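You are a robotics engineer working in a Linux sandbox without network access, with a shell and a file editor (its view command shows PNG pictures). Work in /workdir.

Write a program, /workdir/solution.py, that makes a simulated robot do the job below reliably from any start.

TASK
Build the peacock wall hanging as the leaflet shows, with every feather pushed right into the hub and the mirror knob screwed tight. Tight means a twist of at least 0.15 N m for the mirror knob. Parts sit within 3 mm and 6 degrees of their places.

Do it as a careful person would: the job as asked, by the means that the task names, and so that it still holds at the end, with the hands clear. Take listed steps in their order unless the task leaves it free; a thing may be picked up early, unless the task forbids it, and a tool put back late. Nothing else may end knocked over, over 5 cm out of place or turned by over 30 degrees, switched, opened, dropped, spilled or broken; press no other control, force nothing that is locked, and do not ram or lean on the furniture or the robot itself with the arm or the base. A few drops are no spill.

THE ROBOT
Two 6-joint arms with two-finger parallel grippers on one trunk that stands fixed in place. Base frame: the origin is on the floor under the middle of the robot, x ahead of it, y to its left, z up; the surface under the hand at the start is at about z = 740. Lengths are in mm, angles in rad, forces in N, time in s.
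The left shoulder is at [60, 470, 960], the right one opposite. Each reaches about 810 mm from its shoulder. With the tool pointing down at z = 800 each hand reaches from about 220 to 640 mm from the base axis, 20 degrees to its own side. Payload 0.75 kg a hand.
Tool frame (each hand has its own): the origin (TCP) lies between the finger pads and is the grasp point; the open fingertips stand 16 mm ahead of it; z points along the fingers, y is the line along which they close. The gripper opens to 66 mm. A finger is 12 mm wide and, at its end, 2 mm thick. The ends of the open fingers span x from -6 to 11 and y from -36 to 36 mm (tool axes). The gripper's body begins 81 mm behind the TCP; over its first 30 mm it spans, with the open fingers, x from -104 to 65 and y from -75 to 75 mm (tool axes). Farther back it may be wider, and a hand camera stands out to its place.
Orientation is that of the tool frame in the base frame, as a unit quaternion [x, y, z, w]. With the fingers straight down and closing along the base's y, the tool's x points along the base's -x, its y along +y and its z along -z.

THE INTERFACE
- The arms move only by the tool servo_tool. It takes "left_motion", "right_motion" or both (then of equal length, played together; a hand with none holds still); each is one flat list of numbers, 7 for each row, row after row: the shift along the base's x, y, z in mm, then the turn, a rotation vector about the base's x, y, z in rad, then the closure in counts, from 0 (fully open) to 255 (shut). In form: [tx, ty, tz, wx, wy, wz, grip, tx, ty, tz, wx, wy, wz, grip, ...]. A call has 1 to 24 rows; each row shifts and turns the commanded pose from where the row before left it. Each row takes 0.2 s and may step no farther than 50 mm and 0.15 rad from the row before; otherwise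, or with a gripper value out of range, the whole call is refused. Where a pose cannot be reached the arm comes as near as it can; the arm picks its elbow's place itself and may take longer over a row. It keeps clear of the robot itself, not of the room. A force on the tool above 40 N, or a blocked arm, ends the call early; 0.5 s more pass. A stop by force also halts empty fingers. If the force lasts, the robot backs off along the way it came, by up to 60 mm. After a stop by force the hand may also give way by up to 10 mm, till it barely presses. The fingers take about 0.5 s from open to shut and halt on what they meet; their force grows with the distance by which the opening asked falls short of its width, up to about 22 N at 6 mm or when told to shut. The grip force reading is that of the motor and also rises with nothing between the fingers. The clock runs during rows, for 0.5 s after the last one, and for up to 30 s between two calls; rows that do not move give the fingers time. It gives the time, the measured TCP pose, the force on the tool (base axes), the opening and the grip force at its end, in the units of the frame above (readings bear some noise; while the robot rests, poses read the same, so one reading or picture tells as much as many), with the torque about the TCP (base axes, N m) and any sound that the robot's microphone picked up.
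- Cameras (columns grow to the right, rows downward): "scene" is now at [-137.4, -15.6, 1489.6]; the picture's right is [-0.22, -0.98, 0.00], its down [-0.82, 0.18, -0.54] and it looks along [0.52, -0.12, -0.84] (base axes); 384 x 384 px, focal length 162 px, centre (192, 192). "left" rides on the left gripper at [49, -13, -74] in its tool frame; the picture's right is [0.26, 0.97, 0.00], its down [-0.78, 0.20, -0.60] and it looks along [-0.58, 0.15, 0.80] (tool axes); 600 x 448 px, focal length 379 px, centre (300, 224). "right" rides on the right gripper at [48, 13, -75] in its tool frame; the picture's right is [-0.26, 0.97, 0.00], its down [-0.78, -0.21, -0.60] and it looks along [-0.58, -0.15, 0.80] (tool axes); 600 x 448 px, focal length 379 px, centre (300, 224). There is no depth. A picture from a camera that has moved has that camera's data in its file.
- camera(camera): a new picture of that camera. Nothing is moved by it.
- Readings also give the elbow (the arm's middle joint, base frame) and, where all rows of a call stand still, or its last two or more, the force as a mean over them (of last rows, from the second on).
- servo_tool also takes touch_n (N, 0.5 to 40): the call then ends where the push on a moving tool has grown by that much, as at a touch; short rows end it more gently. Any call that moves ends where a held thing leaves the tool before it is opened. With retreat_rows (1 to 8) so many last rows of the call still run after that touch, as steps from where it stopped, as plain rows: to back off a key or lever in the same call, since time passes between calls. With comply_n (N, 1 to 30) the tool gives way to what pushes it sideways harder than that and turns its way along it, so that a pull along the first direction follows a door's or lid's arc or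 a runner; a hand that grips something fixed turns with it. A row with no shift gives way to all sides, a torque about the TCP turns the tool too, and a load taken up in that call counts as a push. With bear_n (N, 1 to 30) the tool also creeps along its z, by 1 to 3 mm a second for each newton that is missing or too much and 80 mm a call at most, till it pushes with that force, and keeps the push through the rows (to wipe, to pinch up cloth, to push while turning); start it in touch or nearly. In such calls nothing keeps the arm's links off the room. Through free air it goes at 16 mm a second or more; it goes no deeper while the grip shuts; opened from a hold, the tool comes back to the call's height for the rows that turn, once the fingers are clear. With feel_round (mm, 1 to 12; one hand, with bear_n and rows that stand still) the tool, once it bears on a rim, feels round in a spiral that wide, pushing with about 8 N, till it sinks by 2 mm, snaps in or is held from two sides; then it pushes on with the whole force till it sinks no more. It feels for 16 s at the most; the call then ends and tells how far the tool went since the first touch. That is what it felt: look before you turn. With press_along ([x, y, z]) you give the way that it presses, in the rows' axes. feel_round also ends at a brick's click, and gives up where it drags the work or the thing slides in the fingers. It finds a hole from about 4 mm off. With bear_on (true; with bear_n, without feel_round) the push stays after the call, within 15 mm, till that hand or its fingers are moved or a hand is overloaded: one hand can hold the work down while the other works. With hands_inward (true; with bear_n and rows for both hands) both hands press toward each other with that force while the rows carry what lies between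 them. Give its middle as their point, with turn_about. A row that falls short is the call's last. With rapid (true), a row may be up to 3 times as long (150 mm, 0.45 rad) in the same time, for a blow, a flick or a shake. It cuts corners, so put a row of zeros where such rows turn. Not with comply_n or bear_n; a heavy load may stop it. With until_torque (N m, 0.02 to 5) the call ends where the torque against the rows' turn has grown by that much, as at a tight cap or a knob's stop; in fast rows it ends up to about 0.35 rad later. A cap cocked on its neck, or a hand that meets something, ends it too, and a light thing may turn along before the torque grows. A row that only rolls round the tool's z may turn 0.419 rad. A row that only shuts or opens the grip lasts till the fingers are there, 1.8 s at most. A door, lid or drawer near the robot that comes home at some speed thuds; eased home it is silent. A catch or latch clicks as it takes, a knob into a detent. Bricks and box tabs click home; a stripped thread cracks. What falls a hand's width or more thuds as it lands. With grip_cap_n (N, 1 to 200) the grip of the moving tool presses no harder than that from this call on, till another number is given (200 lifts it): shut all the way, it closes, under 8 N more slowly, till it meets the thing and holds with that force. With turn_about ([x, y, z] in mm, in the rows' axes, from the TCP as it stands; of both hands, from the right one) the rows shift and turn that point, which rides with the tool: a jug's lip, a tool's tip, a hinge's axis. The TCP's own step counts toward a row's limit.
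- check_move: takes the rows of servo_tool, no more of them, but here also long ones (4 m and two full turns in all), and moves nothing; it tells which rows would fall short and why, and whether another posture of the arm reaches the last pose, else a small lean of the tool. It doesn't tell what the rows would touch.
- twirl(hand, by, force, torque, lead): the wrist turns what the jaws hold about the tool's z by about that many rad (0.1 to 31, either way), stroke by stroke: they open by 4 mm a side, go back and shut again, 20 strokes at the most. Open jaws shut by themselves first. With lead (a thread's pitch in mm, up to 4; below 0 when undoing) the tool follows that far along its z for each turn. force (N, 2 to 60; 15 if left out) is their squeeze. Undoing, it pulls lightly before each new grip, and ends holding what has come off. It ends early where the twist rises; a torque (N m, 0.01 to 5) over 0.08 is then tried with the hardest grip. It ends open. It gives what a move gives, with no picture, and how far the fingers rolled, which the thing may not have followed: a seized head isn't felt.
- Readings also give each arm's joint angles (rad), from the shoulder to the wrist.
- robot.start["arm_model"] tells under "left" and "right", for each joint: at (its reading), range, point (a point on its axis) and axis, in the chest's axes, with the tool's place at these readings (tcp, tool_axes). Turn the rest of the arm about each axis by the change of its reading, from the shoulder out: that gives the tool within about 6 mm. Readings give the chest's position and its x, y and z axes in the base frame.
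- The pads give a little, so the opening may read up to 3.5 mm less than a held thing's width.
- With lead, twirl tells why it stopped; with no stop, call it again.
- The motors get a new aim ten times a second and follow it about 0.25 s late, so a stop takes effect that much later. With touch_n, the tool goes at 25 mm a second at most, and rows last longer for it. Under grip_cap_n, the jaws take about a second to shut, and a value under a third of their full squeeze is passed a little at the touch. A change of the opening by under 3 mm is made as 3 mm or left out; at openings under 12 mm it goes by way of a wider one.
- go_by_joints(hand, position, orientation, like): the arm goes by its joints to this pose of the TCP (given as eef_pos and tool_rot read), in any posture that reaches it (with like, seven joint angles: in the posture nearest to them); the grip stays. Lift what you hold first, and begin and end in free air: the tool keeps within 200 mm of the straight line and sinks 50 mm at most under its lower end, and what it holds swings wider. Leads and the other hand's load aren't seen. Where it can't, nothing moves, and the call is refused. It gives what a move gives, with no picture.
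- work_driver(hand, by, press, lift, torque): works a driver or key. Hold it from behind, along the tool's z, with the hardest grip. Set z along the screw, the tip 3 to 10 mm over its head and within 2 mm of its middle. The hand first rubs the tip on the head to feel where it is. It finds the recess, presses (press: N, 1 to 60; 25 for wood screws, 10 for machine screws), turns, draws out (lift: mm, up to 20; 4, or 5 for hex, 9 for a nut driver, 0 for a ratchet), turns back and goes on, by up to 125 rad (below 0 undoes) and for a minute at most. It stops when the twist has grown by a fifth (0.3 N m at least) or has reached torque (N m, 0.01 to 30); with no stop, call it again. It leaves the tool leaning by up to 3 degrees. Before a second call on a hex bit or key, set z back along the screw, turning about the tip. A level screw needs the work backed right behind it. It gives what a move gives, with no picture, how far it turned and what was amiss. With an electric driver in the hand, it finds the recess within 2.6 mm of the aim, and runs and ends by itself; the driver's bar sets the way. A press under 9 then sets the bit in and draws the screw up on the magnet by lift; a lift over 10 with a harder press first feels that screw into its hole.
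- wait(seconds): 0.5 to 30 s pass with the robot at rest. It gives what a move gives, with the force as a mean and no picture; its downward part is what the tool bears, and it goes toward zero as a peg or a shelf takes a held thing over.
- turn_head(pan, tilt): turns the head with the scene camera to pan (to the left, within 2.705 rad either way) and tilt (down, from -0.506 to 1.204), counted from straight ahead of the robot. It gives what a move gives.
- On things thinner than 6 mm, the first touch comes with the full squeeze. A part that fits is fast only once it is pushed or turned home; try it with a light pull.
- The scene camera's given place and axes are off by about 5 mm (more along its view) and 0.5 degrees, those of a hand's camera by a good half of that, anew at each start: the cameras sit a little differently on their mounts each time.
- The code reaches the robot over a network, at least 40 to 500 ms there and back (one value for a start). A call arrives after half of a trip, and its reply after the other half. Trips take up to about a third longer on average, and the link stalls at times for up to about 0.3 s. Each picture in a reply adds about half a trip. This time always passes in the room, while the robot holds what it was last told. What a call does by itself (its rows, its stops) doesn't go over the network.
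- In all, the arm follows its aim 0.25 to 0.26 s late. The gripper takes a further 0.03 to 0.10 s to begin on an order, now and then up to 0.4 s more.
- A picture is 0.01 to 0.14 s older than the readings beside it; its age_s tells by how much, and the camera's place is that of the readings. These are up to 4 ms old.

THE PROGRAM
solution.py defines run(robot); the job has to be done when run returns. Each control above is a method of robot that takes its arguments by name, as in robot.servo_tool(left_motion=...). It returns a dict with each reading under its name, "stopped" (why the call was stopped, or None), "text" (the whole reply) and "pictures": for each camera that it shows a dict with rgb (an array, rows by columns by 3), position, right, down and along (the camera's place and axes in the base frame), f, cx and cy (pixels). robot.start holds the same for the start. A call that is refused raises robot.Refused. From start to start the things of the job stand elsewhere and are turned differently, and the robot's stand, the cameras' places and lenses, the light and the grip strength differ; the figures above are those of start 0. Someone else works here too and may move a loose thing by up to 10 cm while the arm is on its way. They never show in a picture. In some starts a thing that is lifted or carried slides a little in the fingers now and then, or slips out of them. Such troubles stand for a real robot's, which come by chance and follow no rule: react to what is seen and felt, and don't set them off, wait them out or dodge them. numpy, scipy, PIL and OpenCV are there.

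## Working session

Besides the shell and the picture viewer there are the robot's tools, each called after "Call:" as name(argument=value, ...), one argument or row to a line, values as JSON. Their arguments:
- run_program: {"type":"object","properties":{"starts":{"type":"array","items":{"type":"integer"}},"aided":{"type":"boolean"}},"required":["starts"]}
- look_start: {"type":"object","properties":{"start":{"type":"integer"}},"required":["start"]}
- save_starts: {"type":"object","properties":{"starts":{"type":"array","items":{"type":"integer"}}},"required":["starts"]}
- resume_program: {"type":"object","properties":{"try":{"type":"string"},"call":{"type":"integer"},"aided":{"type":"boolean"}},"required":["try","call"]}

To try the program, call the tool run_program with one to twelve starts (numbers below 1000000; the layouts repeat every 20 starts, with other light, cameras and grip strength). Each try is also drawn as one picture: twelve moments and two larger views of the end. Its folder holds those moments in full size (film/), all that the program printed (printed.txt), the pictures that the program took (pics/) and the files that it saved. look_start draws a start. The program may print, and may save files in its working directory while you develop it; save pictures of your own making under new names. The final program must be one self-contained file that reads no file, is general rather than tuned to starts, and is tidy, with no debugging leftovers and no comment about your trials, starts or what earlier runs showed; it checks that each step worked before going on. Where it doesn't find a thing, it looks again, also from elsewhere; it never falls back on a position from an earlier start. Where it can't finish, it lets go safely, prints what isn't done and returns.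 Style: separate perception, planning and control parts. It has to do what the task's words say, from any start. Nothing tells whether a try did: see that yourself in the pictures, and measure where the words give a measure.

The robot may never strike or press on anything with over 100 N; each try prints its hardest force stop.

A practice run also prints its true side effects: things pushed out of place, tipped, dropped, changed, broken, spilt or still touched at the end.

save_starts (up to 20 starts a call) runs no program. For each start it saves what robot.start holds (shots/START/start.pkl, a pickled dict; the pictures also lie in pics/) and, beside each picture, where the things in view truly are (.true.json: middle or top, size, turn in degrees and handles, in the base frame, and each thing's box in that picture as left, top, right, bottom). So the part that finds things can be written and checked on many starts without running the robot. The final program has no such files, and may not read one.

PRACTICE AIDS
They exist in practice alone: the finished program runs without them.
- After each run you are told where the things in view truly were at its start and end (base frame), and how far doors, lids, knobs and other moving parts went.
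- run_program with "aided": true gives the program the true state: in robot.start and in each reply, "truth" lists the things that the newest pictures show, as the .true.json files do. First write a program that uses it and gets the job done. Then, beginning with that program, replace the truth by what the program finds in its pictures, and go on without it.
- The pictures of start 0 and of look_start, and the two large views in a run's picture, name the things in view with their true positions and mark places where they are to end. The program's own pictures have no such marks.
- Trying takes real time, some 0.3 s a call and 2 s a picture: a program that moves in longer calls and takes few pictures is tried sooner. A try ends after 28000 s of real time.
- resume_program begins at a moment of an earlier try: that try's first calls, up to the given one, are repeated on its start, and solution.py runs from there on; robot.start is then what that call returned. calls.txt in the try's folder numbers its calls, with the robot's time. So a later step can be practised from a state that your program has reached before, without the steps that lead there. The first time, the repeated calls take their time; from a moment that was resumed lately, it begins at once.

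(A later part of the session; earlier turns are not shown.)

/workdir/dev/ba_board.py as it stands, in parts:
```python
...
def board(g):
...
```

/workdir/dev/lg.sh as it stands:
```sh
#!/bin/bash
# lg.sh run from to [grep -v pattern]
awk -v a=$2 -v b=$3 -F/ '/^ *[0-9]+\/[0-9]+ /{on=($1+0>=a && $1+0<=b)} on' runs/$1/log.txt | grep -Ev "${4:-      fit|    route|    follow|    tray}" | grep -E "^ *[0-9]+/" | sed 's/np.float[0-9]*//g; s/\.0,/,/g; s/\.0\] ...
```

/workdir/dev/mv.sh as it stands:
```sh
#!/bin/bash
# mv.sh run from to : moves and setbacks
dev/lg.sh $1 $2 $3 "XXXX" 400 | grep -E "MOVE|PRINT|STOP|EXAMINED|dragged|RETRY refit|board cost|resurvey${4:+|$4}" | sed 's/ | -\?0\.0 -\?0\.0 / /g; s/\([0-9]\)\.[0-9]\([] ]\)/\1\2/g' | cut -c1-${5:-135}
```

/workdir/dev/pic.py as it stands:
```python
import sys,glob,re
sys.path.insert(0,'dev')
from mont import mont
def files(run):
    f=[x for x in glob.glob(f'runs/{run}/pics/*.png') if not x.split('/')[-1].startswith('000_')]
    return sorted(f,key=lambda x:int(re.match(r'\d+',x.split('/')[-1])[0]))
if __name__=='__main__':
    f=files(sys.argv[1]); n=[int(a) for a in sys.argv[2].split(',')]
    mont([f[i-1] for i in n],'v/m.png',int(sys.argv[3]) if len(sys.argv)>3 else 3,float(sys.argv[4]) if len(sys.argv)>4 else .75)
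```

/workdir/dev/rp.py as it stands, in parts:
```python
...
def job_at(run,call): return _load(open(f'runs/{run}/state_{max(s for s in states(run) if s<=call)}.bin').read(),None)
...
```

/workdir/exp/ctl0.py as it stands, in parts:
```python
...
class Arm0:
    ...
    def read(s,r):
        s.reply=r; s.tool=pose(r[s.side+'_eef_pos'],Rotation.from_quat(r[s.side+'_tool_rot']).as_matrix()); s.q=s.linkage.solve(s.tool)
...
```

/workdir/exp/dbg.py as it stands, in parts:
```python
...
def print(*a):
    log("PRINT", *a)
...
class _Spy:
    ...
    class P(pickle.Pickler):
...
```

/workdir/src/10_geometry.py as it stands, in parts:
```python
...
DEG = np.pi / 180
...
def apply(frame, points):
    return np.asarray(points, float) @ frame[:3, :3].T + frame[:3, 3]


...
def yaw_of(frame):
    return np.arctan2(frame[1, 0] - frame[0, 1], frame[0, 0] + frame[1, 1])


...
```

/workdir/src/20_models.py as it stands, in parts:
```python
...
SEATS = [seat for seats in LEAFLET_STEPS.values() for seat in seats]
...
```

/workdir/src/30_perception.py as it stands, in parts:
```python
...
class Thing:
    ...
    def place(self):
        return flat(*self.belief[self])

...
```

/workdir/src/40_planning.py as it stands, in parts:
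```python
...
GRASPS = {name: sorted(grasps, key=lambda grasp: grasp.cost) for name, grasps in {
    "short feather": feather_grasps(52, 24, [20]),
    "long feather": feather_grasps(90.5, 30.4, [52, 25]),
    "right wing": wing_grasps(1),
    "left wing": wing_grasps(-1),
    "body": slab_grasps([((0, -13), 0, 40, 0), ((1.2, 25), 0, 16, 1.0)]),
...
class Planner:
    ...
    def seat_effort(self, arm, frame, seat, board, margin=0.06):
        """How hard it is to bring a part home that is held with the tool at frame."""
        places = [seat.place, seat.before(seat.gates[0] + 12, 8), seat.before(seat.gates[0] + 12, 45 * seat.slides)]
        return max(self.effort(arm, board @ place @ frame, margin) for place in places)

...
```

```bash
cd /workdir && cat src/50_control.py; sed -n 300,324p src/40_planning.py
```

```text
# ======================================================================================
# Control
# ======================================================================================

class Setback(Exception):
    """A step has not worked out; the job then looks again and plans anew."""


class Arm:
    """One arm. Its soft joints sag and stick, so every aim leads the wanted angles by that much."""
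    STIFFNESS = np.array([80.0, 100.0, 120.0, 30.0, 30.0, 17.0]) * 1000

    def __init__(self, robot, side):
        self.robot, self.side, self.linkage = robot, side, Linkage(robot.start, side)
        self.offsets = np.zeros(6)
        self.asked = 66
        self.note(robot.start)
        self.way, self.trim = np.zeros(6), np.zeros(6)
        self.drift()

    def note(self, reply):
        self.reply = reply
        self.opening = reply[self.side + "_gripper_width"]
        read = pose(reply[self.side + "_eef_pos"], Rotation.from_quat(reply[self.side + "_tool_rot"]).as_matrix())
        self.joints, solved = joints_of(reply[self.side + "_joint angles"]), self.linkage.solve(read)
        if solved is not None and np.abs(solved - self.joints).max() < 0.02:
            self.joints = (self.joints + solved) / 2

    def call(self, control, **arguments):
        try:
            self.note(control(**arguments))
        except self.robot.Refused as refusal:
            self.drift()
            raise Setback(f"a move was refused: {refusal}") from refusal

    def drift(self):
        """After a move that ended early, the robot aims at about where the arm stands."""
        self.aim, self.command, self.adrift = self.joints, self.linkage.forward(self.joints), True

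    @property
    def tool(self):
        """Where the tool truly is."""
        return self.linkage.forward(self.joints + self.offsets)

    @property
    def twist(self):
        """The torque in N m with which the tool is turned clockwise, as seen from above."""
        return self.reply[self.side + "_wrist_torque"][2]

    def reaches(self, tool, margin=0.006):
        joints = self.linkage.solve(tool)
        return joints is not None and self.linkage.allows(joints - self.offsets, margin)

    def joints_for(self, tool):
        if not self.reaches(tool, 0.0):
            raise Setback("a pose is out of reach")
        return self.linkage.solve(tool) - self.offsets

    def lead(self, joints, way):
        """How far an aim has to lie beyond the joints for them to go on moving that way."""
        reach = norm((self.linkage.chain(joints)[1][3] - self.linkage.shoulder)[:2]) / 100
        sag = np.array([0, 2.8 - 4.9 * reach, -4.4 - 1.15 * reach, 0, 0, 0])
        play = np.array([4.0, 1.4 + 2.5 * reach, 7.5, 2.7, 2.0, 4.0])
        return (sag + way * play) / 1000

    def strain(self, joints, force):
        """How far an aim has to lie beyond the joints for the tool to bear with a force."""
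        return 0 if force is None else self.linkage.jacobian(joints + self.offsets)[:3].T @ force / self.STIFFNESS

    def anchor(self):
        """Makes sure of where the robot is aiming, after something else than rows has moved it."""
        aim = self.joints + self.lead(self.joints, 0)
        tool = self.linkage.forward(aim)
        self.call(self.robot.go_by_joints, hand=self.side, position=tool[:3, 3].tolist(),
                  orientation=Rotation.from_matrix(tool[:3, :3]).as_quat().tolist(), like=np.insert(aim, 2, 0).tolist())
        self.aim, self.command, self.way, self.adrift = aim, tool, np.zeros(6), False

    def rows_to(self, aim):
        """The rows from the present aim to a new one, in the steps that the robot resolves."""
        for count in range(1, 200):
            tools = [self.linkage.forward(joints) for joints in np.linspace(self.aim, aim, count + 1)]
            steps = [step_between(a, b) for a, b in zip(tools, tools[1:])]
            if all(norm(step[:3]) < 48 and norm(step[3:]) < 0.145 for step in steps) and (
                    np.abs(aim - self.aim).max() < 0.3 * count):
                break
        self.aim, rows = aim, []
        for tool in tools[1:]:
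            step = step_between(self.command, tool)
            step = np.r_[step[:3].round(1), step[3:].round(4)]
            self.command = stepped(self.command, step)
            rows.append([*step, round(255 * (1 - self.asked / 66))])
        return rows

    def send(self, aims):
        rows = [row for aim in aims for row in self.rows_to(aim)]
        for first in range(0, len(rows), 24):
            self.call(self.robot.servo_tool, **{self.side + "_motion": np.ravel(rows[first:first + 24]).tolist()})
            if self.reply["stopped"] or "out of reach" in self.reply["text"]:
                log("STOP", self.reply["text"].split("\n")[-1])  # DBG
                self.drift()
                raise Setback(self.reply["stopped"] or "the arm fell short")

    def follow(self, path, force=None, learn=False):
        """Runs through joint angles; with a force, the tool bears that way while it does."""
        aims, last = [], self.joints
        for joints in path:
            self.way = np.where(np.abs(joints - last) > 0.0004, np.sign(joints - last), self.way)
            aims.append(joints + self.lead(joints, self.way) + self.trim + self.strain(joints, force))
            last = joints
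        self.send(aims + aims[-1:])
        if learn:
            self.trim += 0.25 * np.clip(path[-1] - self.joints, -0.006, 0.006)

    def glide(self, *tools, speed=10.0, **options):
        """Straight moves of the tool from pose to pose, by speed mm a row."""
        path = []
        for start, end in zip((self.tool, *tools), tools):
            step = step_between(start, end)
            count = int(np.ceil(max(norm(step[:3]), 200 * norm(step[3:]), 0.1) / speed))
            path += [self.joints_for(stepped(start, step * (i + 1) / count)) for i in range(count)]
        if np.abs(np.diff([self.joints, *path], axis=0)).max() > 0.5:
            raise Setback("the wrist would have to swing round")
        self.follow(path, **options)

    def rest(self):
        """Takes all strain off the joints."""
        self.way = np.zeros(6)
        self.send([self.joints + self.lead(self.joints, 0) + self.trim])

    def set_opening(self, opening):
        """The fingers go to this opening during the next move."""
        self.asked = np.clip(opening, 0, 66)

    def grip(self, opening):
        self.set_opening(opening)
        self.send([self.aim] * 4)


class Hand:
    """What one arm does with things. load is the part that it holds, at the pose held in the tool frame."""
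    TIP_DIP = 0.045
    SQUEEZE = 6.5
    HOLDING_FORCE = 6.0
    NUDGING_FORCE = 1.5
    KNOB_TWIST = 0.3
    LEAST_TWIST = 0.18
    KNOB_OPENING = 43

    def __init__(self, arm, bench, planner):
        self.arm, self.bench, self.planner, self.vision = arm, bench, planner, bench.vision
        self.load = self.held = self.grasp = None
        self.engaged = self.parked = False

    def within_reach(self, tool):
        nearer = self.planner.drawn_in(self.arm, tool)
        if nearer is None:
            raise Setback("a pose is out of reach")
        return nearer

    def rise(self, height=TRAVEL_Z):
        """Straight up, and inward where the arm is too short for that."""
        arm, tool = self.arm, self.arm.tool
        if tool[2, 3] < height - 5:
            stops = [self.planner.drawn_in(arm, raised(tool, by)) for by in np.linspace(0, height - tool[2, 3], 4)[1:]]
            if stops[0] is not None:
                arm.glide(*[stop for stop in stops if stop is not None], speed=12)
        if arm.adrift:
            arm.anchor()

    def run_along(self, path):
        if path is None:
            raise Setback("there is no way to a pose")
        if path:
            before = [self.arm.joints, *path][-2]
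            run_in = (path[-1] - before) * min(0.5, 0.06 / np.abs(path[-1] - before).max())
            self.parked = False
            self.arm.follow([*path[:-1], path[-1] - run_in, path[-1]])

    def travel(self, tool):
        self.rise()
        self.run_along(self.planner.route(self.arm, tool, hand_points(66)))

    def lift(self):
        """A feather whose stem is in the hub is drawn out first."""
        place = self.whereabouts()
        depth = HUB_RADIUS - norm(place[:2, 3])
        if "feather" in self.load.shape.name and depth > 0 and place[1, 3] > 0 and place[2, 3] < 6:
            self.arm.glide(self.tool_for(place @ flat(depth + 5, 0)), speed=3)
        self.rise(self.arm.tool[2, 3] + 26)
        if not self.load.tumbled:
            self.sight_load()

    def carry(self, tool):
        """Brings the part in the fingers over a pose of the tool."""
        points = np.r_[hand_points(round(self.grasp.width)), apply(self.held, self.load.shape.corners)]
        goal = self.within_reach(raised(tool, max(20, TRAVEL_Z - tool[2, 3])))
        self.run_along(self.planner.carrying_route(self.arm, goal, points))

    def park(self):
        if not self.parked:
            self.travel(self.planner.parking(self.arm))
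            self.parked = True

    def look_from(self, tool):
        self.arm.set_opening(66)
        self.travel(tool)
        return self.vision.shoot(self.arm)

    def hover(self, tool):
        """Goes to where the camera has a good look before the tool comes down to a pose."""
        self.travel(self.within_reach(raised(tool, max(LOOK_HEIGHT, TRAVEL_Z - tool[2, 3]))))

    def take(self, move):
        """Comes down from above a thing and shuts the fingers on it."""
        arm, thing, before = self.arm, move.thing, move.tool
        arm.glide(self.within_reach(shifted(raised(before, 40), before[:3, 0] * (8, 8, 0))), learn=True)
        if not thing.tumbled:
            thing.stirred(1.5, 0.02)
            if not self.vision.follow(self.vision.shoot(arm), thing) or norm((move.tool - before)[:3, 3]) > 7:
                raise Setback(f"the {thing.shape.name} is not where it was")
        arm.set_opening(move.opening)
        way = thing.place[:3, :3] @ move.grasp.way
        arm.glide(shifted(move.tool, way * (16 + 10 * thing.tumbled)), speed=6, learn=True)
        arm.glide(move.tool, speed=3)
        log("  down", st(step_between(move.tool, arm.tool)), move.opening)  # DBG
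        if arm.tool[2, 3] > move.tool[2, 3] + 3:
            thing.stirred()
            raise Setback(f"the fingers did not get round the {thing.shape.name}")
        self.grasp = move.grasp
        self.held = inverse(move.grasp.squared) if thing.tumbled else inverse(arm.tool) @ thing.place
        arm.grip(move.grasp.width - self.SQUEEZE)
        thing.stirred()
        log("  grip", arm.opening, move.grasp.width)  # DBG
        if not self.pinches() or arm.opening > move.grasp.width + 1.2 + 4 * thing.tumbled:
            raise Setback(f"the fingers missed the {thing.shape.name}")
        if thing is not self.bench.board:
            self.load = thing
            self.bench.forget(thing)

    def let_go(self, by=10):
        arm = self.arm
        arm.rest()
        arm.grip(arm.opening + by)
        part = self.unload()
        if part and part.tumbled:
            arm.glide(self.within_reach(arm.tool @ pose(-25 * UP)), speed=4)
        self.rise(max(TRAVEL_Z, arm.tool[2, 3] + 40))

    def unload(self):
        """Notes where the part has left the fingers, and returns it."""
        part, self.load, self.engaged = self.load, None, False
        if part:
            self.bench.last_seen[part.shape] = apply(self.arm.tool @ self.held, part.shape.centre)
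        return part

    def pinches(self):
        return self.arm.opening > self.arm.asked + 1.5

    def holds(self):
        return self.load is not None and self.pinches()

    def sight_load(self):
        """Takes a picture and measures how the part sits in the fingers."""
        if not self.holds():
            raise Setback(f"the {self.load.shape.name} has slipped out")
        picture, shape = self.vision.shoot(self.arm), self.load.shape
        self.bench.hide_behind_board(picture)
        fit = self.vision.in_hand(picture, shape, self.held)
        log("    in hand", fit.matched, fit.expected, st(step_between(self.held, self.vision.mounts[self.arm] @ fit.frame)), self.arm.opening)  # DBG
        if fit.convinces(0.35):
            self.held = self.vision.mounts[self.arm] @ fit.frame
        elif self.grasp.final:
            raise Setback(f"the {shape.name} does not show in the fingers")
        picture.solids = self.load.solids(inverse(self.vision.mounts[self.arm]) @ self.held)
        return picture

    def sight(self, seat, touched=False):
        """Measures the part and the board, and returns the part's pose in the board's frame."""
        board = self.bench.board
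        board.stirred(*((3.0, 0.04) if touched else (0.7, 0.006)))
        before = board.place  # DBG
        picture = self.sight_load()
        if not self.vision.follow(picture, board, roam=120) and self.bench.in_view(picture, board) > 60:
            if not self.engaged:
                self.rise(TRAVEL_Z + 60)
            if not self.vision.follow(self.sight_load(), board, roam=140):
                raise Setback("the board does not show")
        place = self.whereabouts()
        log("  sight", desc(inverse(seat.place) @ place), "board moved", st(step_between(before, board.place)), *sounds(self.arm))  # DBG
        return place

    def whereabouts(self):
        """The pose of the part in the fingers, in the board's frame."""
        return inverse(self.bench.board.place) @ self.arm.tool @ self.held

    def tool_for(self, place):
        """The tool's pose that puts the part at a place in the board's frame; it leans if the wrist needs that."""
        tool = self.bench.board.place @ place @ inverse(self.held)
        axis = np.cross(UP, heading(self.arm.linkage.polar(tool[:3, 3])[0]))
        leaning = (turning_about(apply(tool, FINGERTIP), rot(axis * lean * side)) @ tool
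                   for lean, side in product((0, 0.02, 0.04, 0.07, 0.11, 0.16), (-1, 1)))
        return next(filter(self.arm.reaches, leaning), tool)

    def enter(self, seat, gate):
        """Brings the part past the slot's mouth or a pin's top."""
        arm, distance = self.arm, seat.gates[gate]
        if seat.slides:
            ready = seat.before(distance + 12, 8, self.TIP_DIP)
            way = [seat.before(distance + 5, -1, self.TIP_DIP), seat.before(distance - 9, -1, self.TIP_DIP)]
        else:
            ready, way = seat.before(distance + 5.5), [seat.before(distance - 5)]
        bias = np.zeros(3)
        for attempt in range(8 if seat.slides else 5):
            if attempt and seat.slides:
                arm.glide(self.tool_for(way[0]), speed=4)
            arm.glide(self.tool_for(ready), speed=5, learn=not attempt and not gate)
            self.engaged = gate > 0
            self.sight(seat, touched=attempt > 0)
            self.engaged = True
            arm.glide(*(self.tool_for(shifted(place, -bias)) for place in way), speed=2)
            place = self.sight(seat, touched=True)
            aside = seat.aside(place, gate) * (gate == 0)
            if not seat.has_taken(place, gate) and (not seat.slides or seat.miss(place)[0] < distance - 0.7):
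                self.feel_way_in(seat, gate, way[-1], aside)
                place = self.sight(seat, touched=True)
            if seat.has_taken(place, gate):
                return
            bias = np.clip(bias + 0.6 * aside, -4, 4)
            log("RETRY enter", seat.shape.name)  # DBG
        self.engaged = gate > 0
        raise Setback(f"the {seat.shape.name} does not go in")

    def feel_way_in(self, seat, gate, place, aside):
        """Aims at a place past the gate in ever wider circles until the part is in; on one pin already, it swings."""
        for angles in np.arange(16 if seat.slides else 44).reshape(-1, 4) * np.pi / 4:
            places = []
            for angle, radius in zip(angles, (1 + angles / 9) / (1 + gate)):
                turn = turning_about(np.r_[STUD, 0], rot_z(gate * radius * np.sin(angle / 2) / 40))
                places.append(shifted(place @ turn, (heading(angle) - 0.6 * aside / max(norm(aside), 1)) * radius))
            self.arm.glide(*map(self.tool_for, places), speed=6)
            log("    feel %.1f" % radius, desc(inverse(seat.place) @ self.whereabouts()))  # DBG
            if seat.has_taken(self.whereabouts(), gate):
                return

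    def press_home(self, seat):
        arm = self.arm
        inward = -(self.bench.board.place @ seat.place)[:3, :3] @ seat.entry
        if seat.slides:
            arm.glide(self.tool_for(seat.before(4, 0, 0.01)), speed=2)
        for force in (2, 3, 4.5, 6) if seat.slides else (2, 5):
            arm.glide(self.tool_for(seat.before(-1)), speed=1.5, force=inward * force)
            if seat.miss(self.sight(seat, touched=True))[0] < (0.7 if seat.slides else 2.5):
                return
            log("RETRY press", seat.shape.name)  # DBG

    def mount(self, seat):
        """Sets the part in the fingers into its seat and lets go of it."""
        place = self.whereabouts()
        self.engaged = seat.has_taken(place)
        if self.engaged:
            place = self.sight(seat, touched=True)
        else:
            self.lift()
            for _ in range(3):
                self.carry(self.tool_for(seat.before(seat.gates[0] + 12)))
                place = self.sight(seat)
                if norm((place - seat.before(seat.gates[0] + 12))[:2, 3]) < 15:
                    break
            if self.planner.seat_effort(self.arm, inverse(self.held), seat, self.bench.board.place, 0.01) == np.inf:
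                raise Setback("the seat is out of reach with this grasp")
        for gate in range(len(seat.gates)):
            if not seat.has_taken(place, gate):
                self.enter(seat, gate)
        if seat is not KNOB_SEAT:
            self.press_home(seat)
        self.let_go()

    def bear_on(self, tool, force):
        """Comes down on something with shut fingers."""
        arm = self.arm
        arm.set_opening(0)
        self.travel(self.within_reach(raised(tool, 70)))
        arm.glide(raised(tool, 10), learn=True)
        arm.glide(raised(tool, -2), speed=2, force=-UP * force)
        log("  holding", desc(tool), st(step_between(tool, arm.tool)), arm.reply[arm.side + "_ft_force"])  # DBG

    def nudge(self, move):
        """Pushes a part along its ground."""
        self.planner.misses.append(apply(move.tool, FINGERTIP))
        self.bear_on(move.tool, self.NUDGING_FORCE)
        move.thing.put(move.place, (10, 10, 1.5, 0.3))
        self.arm.glide(raised(move.tool, -2), speed=3, force=-UP * self.NUDGING_FORCE)
        self.rise()

    def screw(self):
        """Turns the knob down, stroke by stroke, until it resists enough; tells whether it did."""
        twists, peaks = [], []
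        self.arm.set_opening(self.KNOB_OPENING)
        self.travel(self.planner.over_knob(self.arm, self.bench.board.place, 20))
        for _ in range(14):
            height = self.grip_knob()
            peaks.append(self.stroke(0.15 if height < 2.8 else 0.6, twists))
            self.arm.rest()
            self.arm.grip(self.KNOB_OPENING)
            if height < 2.8 and (peaks[-1] > self.KNOB_TWIST or sum(peak > self.LEAST_TWIST for peak in peaks) > 1):
                return True
            back = self.planner.over_knob(self.arm, self.bench.board.place, 20)
            self.arm.follow([self.arm.joints_for(tool) for tool in (raised(self.arm.tool, 6), back)])
        return False

    def grip_knob(self):
        """Comes down on the knob on the stud and grips it hard; returns its height over home."""
        arm, board = self.arm, self.bench.board
        picture = self.vision.shoot(arm)
        board.stirred()
        before = board.place  # DBG
        if not self.vision.follow(picture, board, roam=100):
            raise Setback("the board does not show")
        place = self.bench.check(picture, KNOB_SEAT)
        log("  knob", place is not None and desc(inverse(KNOB_SEAT.place) @ place), "board moved", st(step_between(before, board.place)))  # DBG
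        height, tool = 0.0 if place is None else KNOB_SEAT.miss(place)[0], self.planner.over_knob(arm, board.place, 20)
        if norm((tool - arm.tool)[:2, 3]) > 10:
            raise Setback("the board has moved")
        arm.glide(raised(tool, max(height, 2.5) - 20), speed=2)
        arm.grip(2 * (KNOB_RADIUS - self.SQUEEZE))
        if not self.pinches():
            raise Setback("the knob is not on the stud")
        return height

    def stroke(self, step, twists):
        """Turns the knob about its own axis; returns the most by which the twist rose over that of a free knob."""
        arm, peak = self.arm, 0.0
        start = arm.tool
        for angle in np.arange(step, 2 * STROKE + 0.01, step):
            tool = turning_about(apply(start, FINGERTIP), rot_z(-angle)) @ start
            arm.follow([arm.joints_for(tool)])
            twists.append(arm.twist)
            rise = arm.twist - np.median(twists)
            peak = max(peak, rise)
            log("    roll %.2f twist %.2f" % (angle, twists[-1]), arm.reply[arm.side + "_ft_force"], arm.opening, st(step_between(tool, arm.tool)), *sounds(arm))  # DBG
            if peak > self.KNOB_TWIST or peak > 0.15 and rise < peak - 0.1 or norm((arm.tool - tool)[:2, 3]) > 3.5:
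                break
        return peak

    def put_down(self, place):
        arm, part = self.arm, self.load
        self.lift()
        tool = place @ self.grasp.release
        self.carry(tool)
        if not part.tumbled:
            self.sight_load()
            levelled = place @ inverse(self.held)
            if not part.shape.round and self.planner.effort(arm, levelled, 0.02) < np.inf:
                tool = levelled
            tool = raised(tool, place[2, 3] + 0.5 - apply(tool @ self.held, part.shape.rim)[:, 2].min())
        arm.glide(raised(tool, 14), learn=True)
        arm.glide(tool, speed=3)
        lying = arm.tool @ self.held
        log("  release", desc(lying), st(step_between(tool, arm.tool)))  # DBG
        self.let_go(66 if part.tumbled and abs(self.held[1, 2]) < 0.5 else 10)
        if not part.tumbled:
            self.bench.loose.append(part.put(flat(*lying[:2, 3], place[2, 3], yaw_of(lying)), (4, 4, 1.5, 0.1)))

    def drag(self, place):
        """Draws the board, held by a pin, along the table."""
        board = self.bench.board
        shift = (place - board.place)[:3, 3] * (1, 1, 0)
        start = self.arm.tool
        try:
            self.arm.glide(shifted(start, shift), speed=4)
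        finally:
            board.put(shifted(board.place, (self.arm.tool - start)[:3, 3] * (1, 1, 0)), (10, 10, 0.5, 0.2))
        self.let_go(14)

    def set_aside(self):
        """Puts the part in the fingers down on the nearest free place."""
        self.grasp = copy(self.grasp)
        self.grasp.final = False
        for place in self.planner.free_places(self.load, self.arm.tool[:3, 3]):
            if self.planner.room_to_let_go(self.arm, self.load, self.grasp, place):
                return self.put_down(place)

    def recover(self):
        """After a setback, leaves the hand empty and clear of everything."""
        for attempt in range(4):
            try:
                if self.holds() and not self.engaged and attempt < 2:
                    self.set_aside()
                if self.pinches():
                    self.let_go()
                self.unload()
                return self.rise()
            except Exception as setback:
                if not isinstance(setback, Setback): log("PRINT CRASH", _trace())  # DBG
                print("Setback:", setback)


                    if (rim[:, 0].min() > bench.front + margin and clearance(rim, higher) > 12
                            and all(abs(bench.ground(point) - level) < 1 for point in rim[::3])):
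                        yield place

    def room_to_let_go(self, arm, part, grasp, place):
        tool, points = place @ grasp.release, hand_points(round(grasp.width) + 12)
        return (self.effort(arm, tool) < np.inf and self.effort(arm, raised(tool, 40), 0.03) < np.inf
                and clearance(apply(tool, points), self.obstacles(place, [part])) > 6)

    def relay_move(self, part, seats):
        """The best way to put a part down where either arm can take it for one of the seats."""
        board, moves = self.bench.board.place, []
        finals = [(grasp.cost + self.mounting_cost(arm, grasp, seat, board), arm, grasp)
                  for arm, grasp, seat in product(self.arms, GRASPS[part.shape.name], seats)
                  if grasp.final and seat.shape is part.shape and self.fits_at_seat(grasp, seat)]
        finals = sorted((final for final in finals if final[0] < np.inf), key=lambda final: final[0])[:12]
        picks = sorted(self.picks(part, GRASPS[part.shape.name]), key=lambda pick: pick.cost)[:120]
        if not finals or not picks:
            return None
        takers = {picks[0].arm, finals[0][1]}
        near = part.middle if len(takers) == 1 else np.array([self.bench.front, 0, 0])
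        for place in self.free_places(part, near):
            then = next((cost + self.effort(arm, place @ grasp.frame) for cost, arm, grasp in finals
                         if self.room_to_let_go(arm, part, grasp, place)), None)
            first = then is not None and next(
```

```bash
cd /workdir && dev/mv.sh 036_start36 0 2000 | cut -c1-190 | head -90
```

```text
 29/013 board cost 127.14585835108045 [((25.4), [-120, -80]), ((26.5), [-120, -60])]
 29/013 MOVE left board [510 144 750 169] w6 lean(0 0) cost 0 [470 117 750 169] 
 43/016 dragged [478 125 750 169]
 43/016 board cost 104.06949447993868 [((23.3), [-100, -60]), ((24.3), [-100, -40])]
 43/016 MOVE left board [478 125 750 169] w6 lean(0 0) cost 0 [428 95 750 169] 
 56/019 dragged [435 100 750 168]
 56/019 board cost 94.1076225116136 [((22.7), [-60, -40]), ((23.9), [-60, -20])]
 56/019 MOVE left board [435 100 750 168] w6 lean(0 0) cost 0 [405 80 750 168] 
 69/022 dragged [405 80 750 167]
 69/022 board cost 44.82527062743626 [((39.9), [-20, -20]), ((40.7), [-20, -40])]
 69/022 MOVE left board [405 80 750 167] w6 lean(-0 -0) cost 0 [385 60 750 167] 
 82/025 dragged [395 69 750 167]
 82/025 board cost 43.51881963748726 [((38.5), [-20, 0]), ((40.6), [-20, -20])]
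 82/025 MOVE left board [395 69 750 167] w6 lean(0 0) cost 0 [375 69 750 167] 
 95/028 dragged [382 73 750 167]
 95/028 board cost 40.613905599032265 [((34.1), [0, -40]), ((42.4), [0, 40])]
 95/028 MOVE left board [382 73 750 167] w6 lean(0 -0) cost 0 [382 33 750 167] 
 108/031 dragged [385 38 750 166]
 108/031 board cost 34.661535702766464 [((40.7), [0, 40]), ((43.3), [0, 60])]
 108/031 MOVE right shortF [375 -342 745 3] w24 lean(0 -0) cost 0 seat 0 
 133/039 MOVE right shortF [371 -194 745 29] w24 lean(0 -0) cost 0 seat 1 
 136/040 MOVE right shortF [371 -286 745 3] w24 lean(0 -0) cost 0 seat 1 
 159/048 MOVE right shortF [366 -230 745 4] w24 lean(0 -0) cost 0 seat 2 
 182/056 board cost 24 [(24.1, [0, 20]), (24.1, [20, 0])]
 193/060 EXAMINED shortF area 658 tilt 0 [361 -173 744 | -0 -0 3] 0 744.0
 193/060 board cost 24 [((7.8), [40, 120]), (24.1, [0, 20])]
 193/060 MOVE left board [391 46 750 165] w6 lean(0 -0) cost 0 [404 86 750 165] 
 207/063 dragged [397 76 750 163]
 207/063 board cost 24 [(0.2, [-20, -40]), ((7.6), [0, 100])]
 207/063 MOVE left board [397 76 750 163] w6 lean(0 0) cost 0 [377 36 750 163] 
 221/066 dragged [385 44 750 165]
 221/066 board cost 24 [(24.1, [0, 20]), (24.1, [20, 0])]
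 225/068 resurvey 0.92 [510 400 740 0] [495 396 738 0]
 225/068 resurvey 0.93 [510 -250 740 4] [501 -248 739 3]
 232/071 EXAMINED shortF area 677 tilt 2 [361 -173 743 | -1 -1 3] 2 744.0
 232/071 MOVE right shortF [361 -173 743 | -1 -1 3] w24 lean(-1 -0) cost 0 [379 -152 745 -60] TUMBLED
 253/074 EXAMINED shortF area 668 tilt 3 [379 -150 744 | -3 1 -60] 1 744.0
 253/074 board cost 24 [(24.1, [0, 20]), (24.1, [20, 0])]
 264/078 EXAMINED shortF area 670 tilt 3 [379 -151 745 | -2 2 -60] 1 744.0
 264/078 board cost 24 [(24.1, [0, 20]), (24.1, [20, 0])]
 264/078 PRINT Setback: nothing in reach would help
 264/078 board cost 24 [(24.1, [0, 20]), (24.1, [20, 0])]
 269/080 resurvey 0.92 [510 400 740 0] [495 396 738 0]
 269/080 resurvey 0.93 [510 -250 740 4] [501 -248 739 3]
 276/083 EXAMINED shortF area 657 tilt 3 [378 -150 745 | 2 -1 -59] 1 745.0
 276/083 MOVE right shortF [378 -150 745 | 2 -1 -59] w24 lean(1 -0) cost 0 [379 -152 745 -60] TUMBLED
 297/086 EXAMINED shortF area 695 tilt 1 [378 -153 744 | -1 -0 -59] 1 745.0
 297/086 board cost 24 [(24.1, [0, 20]), (24.1, [20, 0])]
 308/090 EXAMINED shortF area 700 tilt 2 [377 -153 744 | -2 0 -57] 1 744.0
 308/090 board cost 24 [(24.1, [0, 20]), (24.1, [20, 0])]
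 308/090 PRINT Setback: nothing in reach would help
 308/090 board cost 24 [(24.1, [0, 20]), (24.1, [20, 0])]
 313/092 resurvey 0.92 [510 400 740 0] [495 396 738 0]
 313/092 resurvey 0.93 [510 -250 740 4] [501 -248 739 3]
 320/095 EXAMINED shortF area 675 tilt 1 [375 -153 745 | 0 0 -55] 1 745.0
 320/095 MOVE right shortF [375 -153 745 | 0 0 -55] w24 lean(1 -0) cost 0 [379 -152 745 -60] TUMBLED
 341/098 EXAMINED shortF area 674 tilt 1 [377 -153 745 | -0 0 -59] 1 745.0
 341/098 board cost 24 [(24.1, [0, 20]), (24.1, [20, 0])]
 352/102 EXAMINED shortF area 649 tilt 1 [377 -153 745 | 1 0 -58] 1 745.0
 352/102 board cost 24 [(24.1, [0, 20]), (24.1, [20, 0])]
 352/102 PRINT Setback: nothing in reach would help
 352/102 board cost 24 [(24.1, [0, 20]), (24.1, [20, 0])]
 357/104 resurvey 0.92 [510 400 740 0] [495 396 738 0]
 357/104 resurvey 0.93 [510 -250 740 4] [501 -248 739 3]
 364/107 EXAMINED shortF area 672 tilt 1 [377 -153 744 | 0 -0 -58] 1 745.0
 364/107 MOVE right shortF [377 -153 744 | 0 -0 -58] w24 lean(-1 -0) cost 0 [379 -152 745 -60] TUMBLED
 385/110 EXAMINED shortF area 693 tilt 1 [378 -153 744 | -1 0 -58] 1 744.0
 385/110 board cost 24 [(24.1, [0, 20]), (24.1, [20, 0])]
 396/114 EXAMINED shortF area 660 tilt 2 [377 -152 743 | 1 -1 -58] 1 744.0
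 396/114 board cost 24 [(24.1, [0, 20]), (24.1, [20, 0])]
 396/114 PRINT Setback: nothing in reach would help
 396/114 board cost 24 [(24.1, [0, 20]), (24.1, [20, 0])]
 401/116 resurvey 0.92 [510 400 740 0] [495 396 738 0]
 401/116 resurvey 0.93 [510 -250 740 4] [501 -248 739 3]
 408/119 EXAMINED shortF area 654 tilt 1 [378 -153 744 | 0 -0 -58] 1 744.0
 408/119 MOVE right shortF [378 -153 744 | 0 -0 -58] w24 lean(-1 -0) cost 0 [379 -152 745 -60] TUMBLED
 428/122 EXAMINED shortF area 683 tilt 5 [378 -152 744 | -4 2 -59] 2 744.0
 428/122 board cost 24 [(24.1, [0, 20]), (24.1, [20, 0])]
 439/126 EXAMINED shortF area 663 tilt 1 [380 -150 743 | -1 -0 -60] 1 744.0
 439/126 board cost 24 [(24.1, [0, 20]), (24.1, [20, 0])]
 439/126 PRINT Giving up: nothing in reach would help
 440/126 PRINT Not done: the shortFs, the longFs, the wings, the body, the mirror knob, tightening the knob.
```

```bash
cd /workdir && cat dev/rp.py && cat dev/t_plan.py && ls runs/036_start36 | head -30 && sed -n 1,413p src/20_models.py | grep -n "class Seat" 
```

```text
exec(open('dev/lib.py').read())
import io, zlib, base64, re
sys.path.insert(0,'dev')
from pic import files
def st(v): return '[%.1f %.1f %.1f | %.1f %.1f %.1f]' % (*v[:3], *(v[3:] / DEG))
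def gd(g): return 'w%.0f lean(%.0f %.0f)' % (g.width, *np.degrees(np.arcsin(g.frame[:2, 2])))
_CALLS=[0,0]
_d=open('exp/dbg.py').read(); exec(_d[_d.index('def _names'):_d.index('_SHOTS = {}')])
def states(run): return sorted(int(re.findall(r'\d+',f)[-1]) for f in glob.glob(f'runs/{run}/state_*.bin'))
def job_at(run,call): return _load(open(f'runs/{run}/state_{max(s for s in states(run) if s<=call)}.bin').read(),None)
def shot(run,n,job,opening=66):
    f=files(run)[n-1]; side='left' if 'left' in f else 'right'; arm=[a for a in job.hands if a.side==side][0]
    S=start_of(int(run.split('start')[1])%20); p=Picture(loadpic(f)); p.arm=arm
    given=inverse(arm.linkage.forward(joints_of(S[side+'_joint angles'])))@Picture(S['pictures'][side]).read_pose
    p.joints=arm.linkage.solve(p.read_pose@inverse(given)); blockf(p,job.vision.mounts[arm],opening); return p
def recorded(run,n):
    """picture n with the recorded camera, board, load"""
    T,S=pickle.load(open(f'runs/{run}/truth.pkl','rb')); s=S[n]; p=Picture(loadpic(files(run)[n-1])); blockf(p,s['mount'],s['opening'])
    if s['load']: p.solids=[(pr,inverse(s['mount'])@s['held']@at) for pr,at in SHAPES[s['load']].solids]
    return p,s,T.get(n)
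exec(open('dev/lay.py').read().split("if __name__")[0])
_put=Thing.put; Thing.put=lambda s,p,d=(1,1,1,.01): _put(s,p,d)
def log(*a): print(*a) if VERB else None
VERB=len(sys.argv)>2
class FakeArm:
    def __init__(s,S,side): s.side=side; s.linkage=Linkage(S,side); s.offsets=np.zeros(6); s.joints=np.zeros(6)
def gd(g): 
    z=g.frame[:3,2]; return 'w%.0f t%.0f c%.1f'%(g.width,np.degrees(np.arccos(-z[2])),g.cost)
for s in eval(sys.argv[1]):
    S=start_of(s); arms=[FakeArm(S,h) for h in('left','right')]; V=Vision(None,arms); B=Bench(V); t0=time.time()
    assert B.survey(Picture(S['pictures']['scene'])); wings=['right wing','left wing']
    for t in truths(s):
        if 'tray' in t['name']: B.trays[0 if 'long' in t['name'] else 1].put(flat(*t['centre'][:2],740,t['yaw']*DEG+np.pi/2)); continue
        n,T=truth_pose(t,wings.pop() if 'wing' in t['name'] else None)
        if n=='board': B.board.put(T,(1,1,1,.01))
        else: B.loose.append(B.thing(n,T))
    if not B.parts(SHAPES['knob']): B.loose.append(B.thing('knob',shifted(B.parts(SHAPES['body'])[0].place,(-100,0,0))))
    P=Planner(B,arms); out=[]
    for title,seats in LEAFLET_STEPS.items():
        for it in range(25):
            op=[x for x in seats if x not in B.filled]
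            if not op: break
            parts=[p for p in B.loose if any(p.shape is x.shape for x in op)]
            if not parts: out.append('NOPART'); break
            
            grp=op if op[0].slides else [x for x in SEATS if not x.slides and x not in B.filled]
            m=(not B.filled and P.board_move(SEATS)) or P.next_move(parts,op)
            if m is None:
                m=P.board_move(op,0.0)
            if m is None:
                out.append('STUCK')
                print('board',B.board.place[:3,3].round(),round(yaw_of(B.board.place)/DEG),'leaflet',B.leaflet.place[:3,3].round(),round(yaw_of(B.leaflet.place)/DEG),'front',B.front,[SEATS.index(x) for x in op],[(p.middle.round(),round(yaw_of(p.place)/DEG),len(P.picks(p,GRASPS[p.shape.name]))) for p in parts],P.board_cost(B.board.place,op))
                if VERB: exec(open('/tmp/dbg1.py').read())
                break
            if m.thing is B.board: out.append('D%s%s'%(m.arm.side[0],(m.place-m.thing.place)[:2,3].round().astype(int).tolist())); B.board.put(m.place)
            elif m.seat: out.append('%s%.0f/%.1f'%(m.arm.side[0],np.degrees(np.arcsin(m.grasp.frame[0,2])),m.cost)); B.loose.remove(m.thing); B.mark(m.seat,True)
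            elif m.nudges: out.append('N%s%s'%(m.arm.side[0],(m.place-m.thing.place)[:2,3].round().astype(int).tolist())); m.thing.put(m.place)
            else: out.append('R%s%.0f'%(m.arm.side[0],m.grasp.width)); m.thing.put(m.place)
        out.append('|')
    k=P.knob_plan(B.board.place); out.append('K'+(k[0].side if k else 'NONE'))
    print(s,' '.join(out),'%.0fs'%(time.time()-t0),flush=True)
calls.txt
film
film.png
found.pkl
log.txt
pics
printed.txt
solution.py
state_108.bin
state_133.bin
state_136.bin
state_159.bin
state_182.bin
state_207.bin
state_221.bin
state_246.bin
state_264.bin
state_29.bin
state_290.bin
state_308.bin
state_334.bin
state_352.bin
state_378.bin
state_396.bin
state_421.bin
state_43.bin
state_56.bin
state_69.bin
state_82.bin
state_95.bin
348:class Seat:
```

```bash
cd /workdir && sed -n '/^class Seat/,$p' src/20_models.py; sed -n '/^class Linkage/,$p' src/10_geometry.py
```

```text
class Seat:
    """Where a part belongs, in the board's frame. A part without pins slides in along its -x.

    gates are the distances from home at which the part meets the slot's mouth or a pin's top.
    """

    def __init__(self, name, place, pins=(), pin_tops=()):
        self.shape, self.place, self.pins, self.slides = SHAPES[name], place, pins, not pins
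        self.entry = np.array([1.0, 0, 0]) if self.slides else UP
        self.gates = [HUB_RADIUS - SLOT_END] if self.slides else [top - place[2, 3] for top in pin_tops]

    def before(self, distance, height=0.0, dip=0.0):
        """The place that lies this far back on the way in, lifted and with the tip dipped."""
        return self.place @ pose(self.entry * distance + UP * height, rot_y(-dip))

    def miss(self, place):
        """How far a part is from home: back along the way in, beside it, and turned."""
        change = inverse(self.place) @ place
        point = np.zeros(3) if self.slides else self.shape.middle
        shift = apply(change, point) - point
        back = shift @ self.entry
        return back, norm(shift - back * self.entry), 0.0 if self.shape.round else norm(rotvec(change))

    def error(self, place):
        """How far a part is from its place in mm, a turn of 2 degrees counting as 1 mm."""
        back, _, turn = self.miss(place)
        middle = apply(place, self.shape.middle) - apply(self.place, self.shape.middle)
        way = self.place[:3, :3] @ self.entry
        return max(np.hypot(max(back + 0.5 * self.slides, 0), norm(middle - (middle @ way) * way)), turn / DEG / 2)

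    def aside(self, place, gate):
        """The level miss, in the board's axes, of the stem's tip or of the holes."""
        point = np.r_[self.pins[gate], 0] if self.pins else np.zeros(3)
        shift = (apply(place, point) - apply(self.place, point)) * (1, 1, 0)
        way = self.place[:3, :3] @ self.entry
        return shift - (shift @ way) * way

    def has_taken(self, place, gate=0):
        """Whether a part is past a gate."""
        back, beside, turn = self.miss(place)
        return -4 < back < self.gates[gate] - (1 if self.shape.round else 2) and beside < 4 and turn < 0.25


def feather_seats(name, slots):
    return [Seat(name, flat(0, 0, 0, slot_angle(slot)) @ flat(SLOT_END, 0)) for slot in slots]


LEAFLET_STEPS = {
    "the short feathers": feather_seats("short feather", (1, 3, 5, 7)),
    "the long feathers": feather_seats("long feather", (0, 2, 4, 6, 8)),
    "the wings": [Seat(name, flat(0, 0, HUB_HEIGHT), [WING_PEGS.mean(0) * (side, 1)], [PEG_TOP])
                  for name, side in (("right wing", 1), ("left wing", -1))],
    "the body": [Seat("body", flat(0, 0, HUB_HEIGHT + PART_THICKNESS), [STUD, DOWEL], [STUD_TOP, DOWEL_TOP])],
    "the mirror knob": [Seat("knob", flat(*STUD, HUB_HEIGHT + 2 * PART_THICKNESS), [(0, 0)], [STUD_TOP])]}
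SEATS = [seat for seats in LEAFLET_STEPS.values() for seat in seats]
KNOB_SEAT = SEATS[-1]


@cache
def board_with(seats):
    shape = SHAPES["board"]
    for seat in seats:
        shape = shape.joined(seat.shape, seat.place, firmly=not seat.slides)
    return shape


class Linkage:
    """Kinematics of one arm: waist, shoulder, elbow and a spherical wrist."""

    def __init__(self, start, side):
        model = start["arm_model"][side]
        points, at = joints_of(model["point"]), joints_of(model["at"])
        self.sense = np.sign(model["axis"][0][2])
        self.limits = joints_of(model["range"])
        self.shoulder = np.asarray(start["chest position"]) + points[1]
        self.upper = (points[2] - points[1]) @ rot_z(self.sense * at[0]) @ rot_y(at[1]) * [1, 0, 1]
        self.forearm = norm(points[4] - points[2])
        self.hand = norm(model["tcp"] - points[4])

    def polar(self, point):
        """The bearing and the level distance of a point from the shoulder."""
        x, y = (point - self.shoulder)[:2]
        return np.arctan2(y, x), np.hypot(x, y)

    def allows(self, q, margin=0.0):
        return np.all(q > self.limits[:, 0] + margin) and np.all(q < self.limits[:, 1] - margin)

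    def chain(self, q):
        """The tool's pose, and the places and axes of the joints."""
        waist = rot_z(self.sense * q[0])
        elbow = self.shoulder + waist @ rot_y(q[1]) @ self.upper
        forearm = waist @ rot_y(q[1] + q[2])
        wrist = elbow + forearm[:, 2] * self.forearm
        rolled = forearm @ rot_z(self.sense * q[3])
        tool = rolled @ rot_y(q[4]) @ rot_z(self.sense * q[5])
        places = np.array([self.shoulder, self.shoulder, elbow, wrist, wrist, wrist])
        axes = np.array([UP * self.sense, waist[:, 1], waist[:, 1], forearm[:, 2] * self.sense,
                         rolled[:, 1], tool[:, 2] * self.sense])
        return pose(wrist + tool[:, 2] * self.hand, tool), places, axes

    def forward(self, q):
        return self.chain(q)[0]

    def jacobian(self, q):
        tool, places, axes = self.chain(q)
        return np.vstack([np.cross(axes, tool[:3, 3] - places).T, axes.T])

    def solve(self, tool):
        """The elbow-up joint angles for a tool pose, or None if it is too far."""
        x, y, z = tool[:3, 3] - tool[:3, 2] * self.hand - self.shoulder
        a, b, crank = norm(self.upper), self.forearm, np.arctan2(self.upper[0], self.upper[2])
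        cosine = (x * x + y * y + z * z - a * a - b * b) / (2 * a * b)
        if abs(cosine) > 1:
            return None
        bend, bearing = np.arccos(cosine), np.arctan2(y, x)
        lift = np.arctan2(np.hypot(x, y), z) - np.arctan2(b * np.sin(bend), a + b * cosine)
        m = (rot_z(bearing) @ rot_y(lift + bend)).T @ tool[:3, :3]
        return np.array([self.sense * bearing, lift - crank, bend + crank,
                         self.sense * np.arctan2(m[1, 2], m[0, 2]), np.arccos(np.clip(m[2, 2], -1, 1)),
                         self.sense * np.arctan2(m[2, 1], -m[2, 0])])
```

```bash
cd /workdir && cat > /tmp/m1.py <<'EOF'
exec(open('dev/rp.py').read())
def log(*a): pass
job=job_at('036_start36',221); P=job.planner; B=job.bench
print('front',B.front,'leaflet',B.leaflet.place[:3,3].round(),yaw_of(B.leaflet.place)/DEG,[ (t.place[:3,3].round(),round(yaw_of(t.place)/DEG)) for t in B.trays])
print([a.offsets for a in P.arms], P.arms[0].linkage.limits)
b=B.board.place
rim=apply(b,B.board.shape.rim); print(rim.min(0),rim.max(0))
for seat in SEATS:
    out=[]
    for m in (0.06,0.03,0.0):
        n=[0,0]
        for k,arm in enumerate(P.arms):
            for g in GRASPS[seat.shape.name]:
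                if g.final and max(P.seat_effort(arm,f,seat,b,m) for f in (g.frame,g.squared))<np.inf: n[k]+=1
        out.append(n)
    print(SEATS.index(seat), apply(b@seat.place,seat.shape.middle).round(), out)
EOF
python3 /tmp/m1.py; ls runs/036_start36/pics | head -5
```

```text
front 275.0 leaflet [750.  85. 740.] -11.999999999999998 [(array([495., 397., 738.]), 1), (array([ 501., -249.,  740.]), 4)]
[array([ 0.02,  0.01, -0.01, -0.05,  0.02,  0.04]), array([ 0.01,  0.  , -0.  , -0.  , -0.01,  0.04])] [[-3.05  3.05]
 [-1.82  1.22]
 [ 0.03  3.11]
 [-3.05  3.05]
 [-1.83  2.2 ]
 [-3.05  3.05]]
[ 237.19 -103.71  750.65] [541.1  136.62 750.65]
0 [323.  28. 761.] [[12, 9], [12, 9], [12, 9]]
1 [348.  -8. 761.] [[9, 12], [11, 12], [11, 12]]
2 [391. -19. 761.] [[3, 12], [3, 12], [5, 12]]
3 [430.  -1. 761.] [[0, 0], [0, 7], [3, 8]]
4 [301.  52. 761.] [[9, 10], [11, 11], [12, 11]]
5 [316.  -4. 761.] [[12, 12], [12, 12], [12, 12]]
6 [363. -38. 761.] [[2, 15], [2, 15], [3, 15]]
7 [421. -33. 761.] [[0, 14], [0, 14], [0, 15]]
8 [462.   8. 761.] [[0, 0], [0, 0], [0, 0]]
9 [359.  69. 775.] [[25, 6], [25, 6], [25, 6]]
10 [420.  53. 775.] [[29, 7], [29, 7], [30, 9]]
11 [380.  31. 785.] [[18, 10], [19, 10], [20, 10]]
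12 [388.  56. 799.] [[54, 15], [55, 16], [56, 16]]
000_left.json
000_left.png
000_right.json
000_right.png
000_scene.json
```

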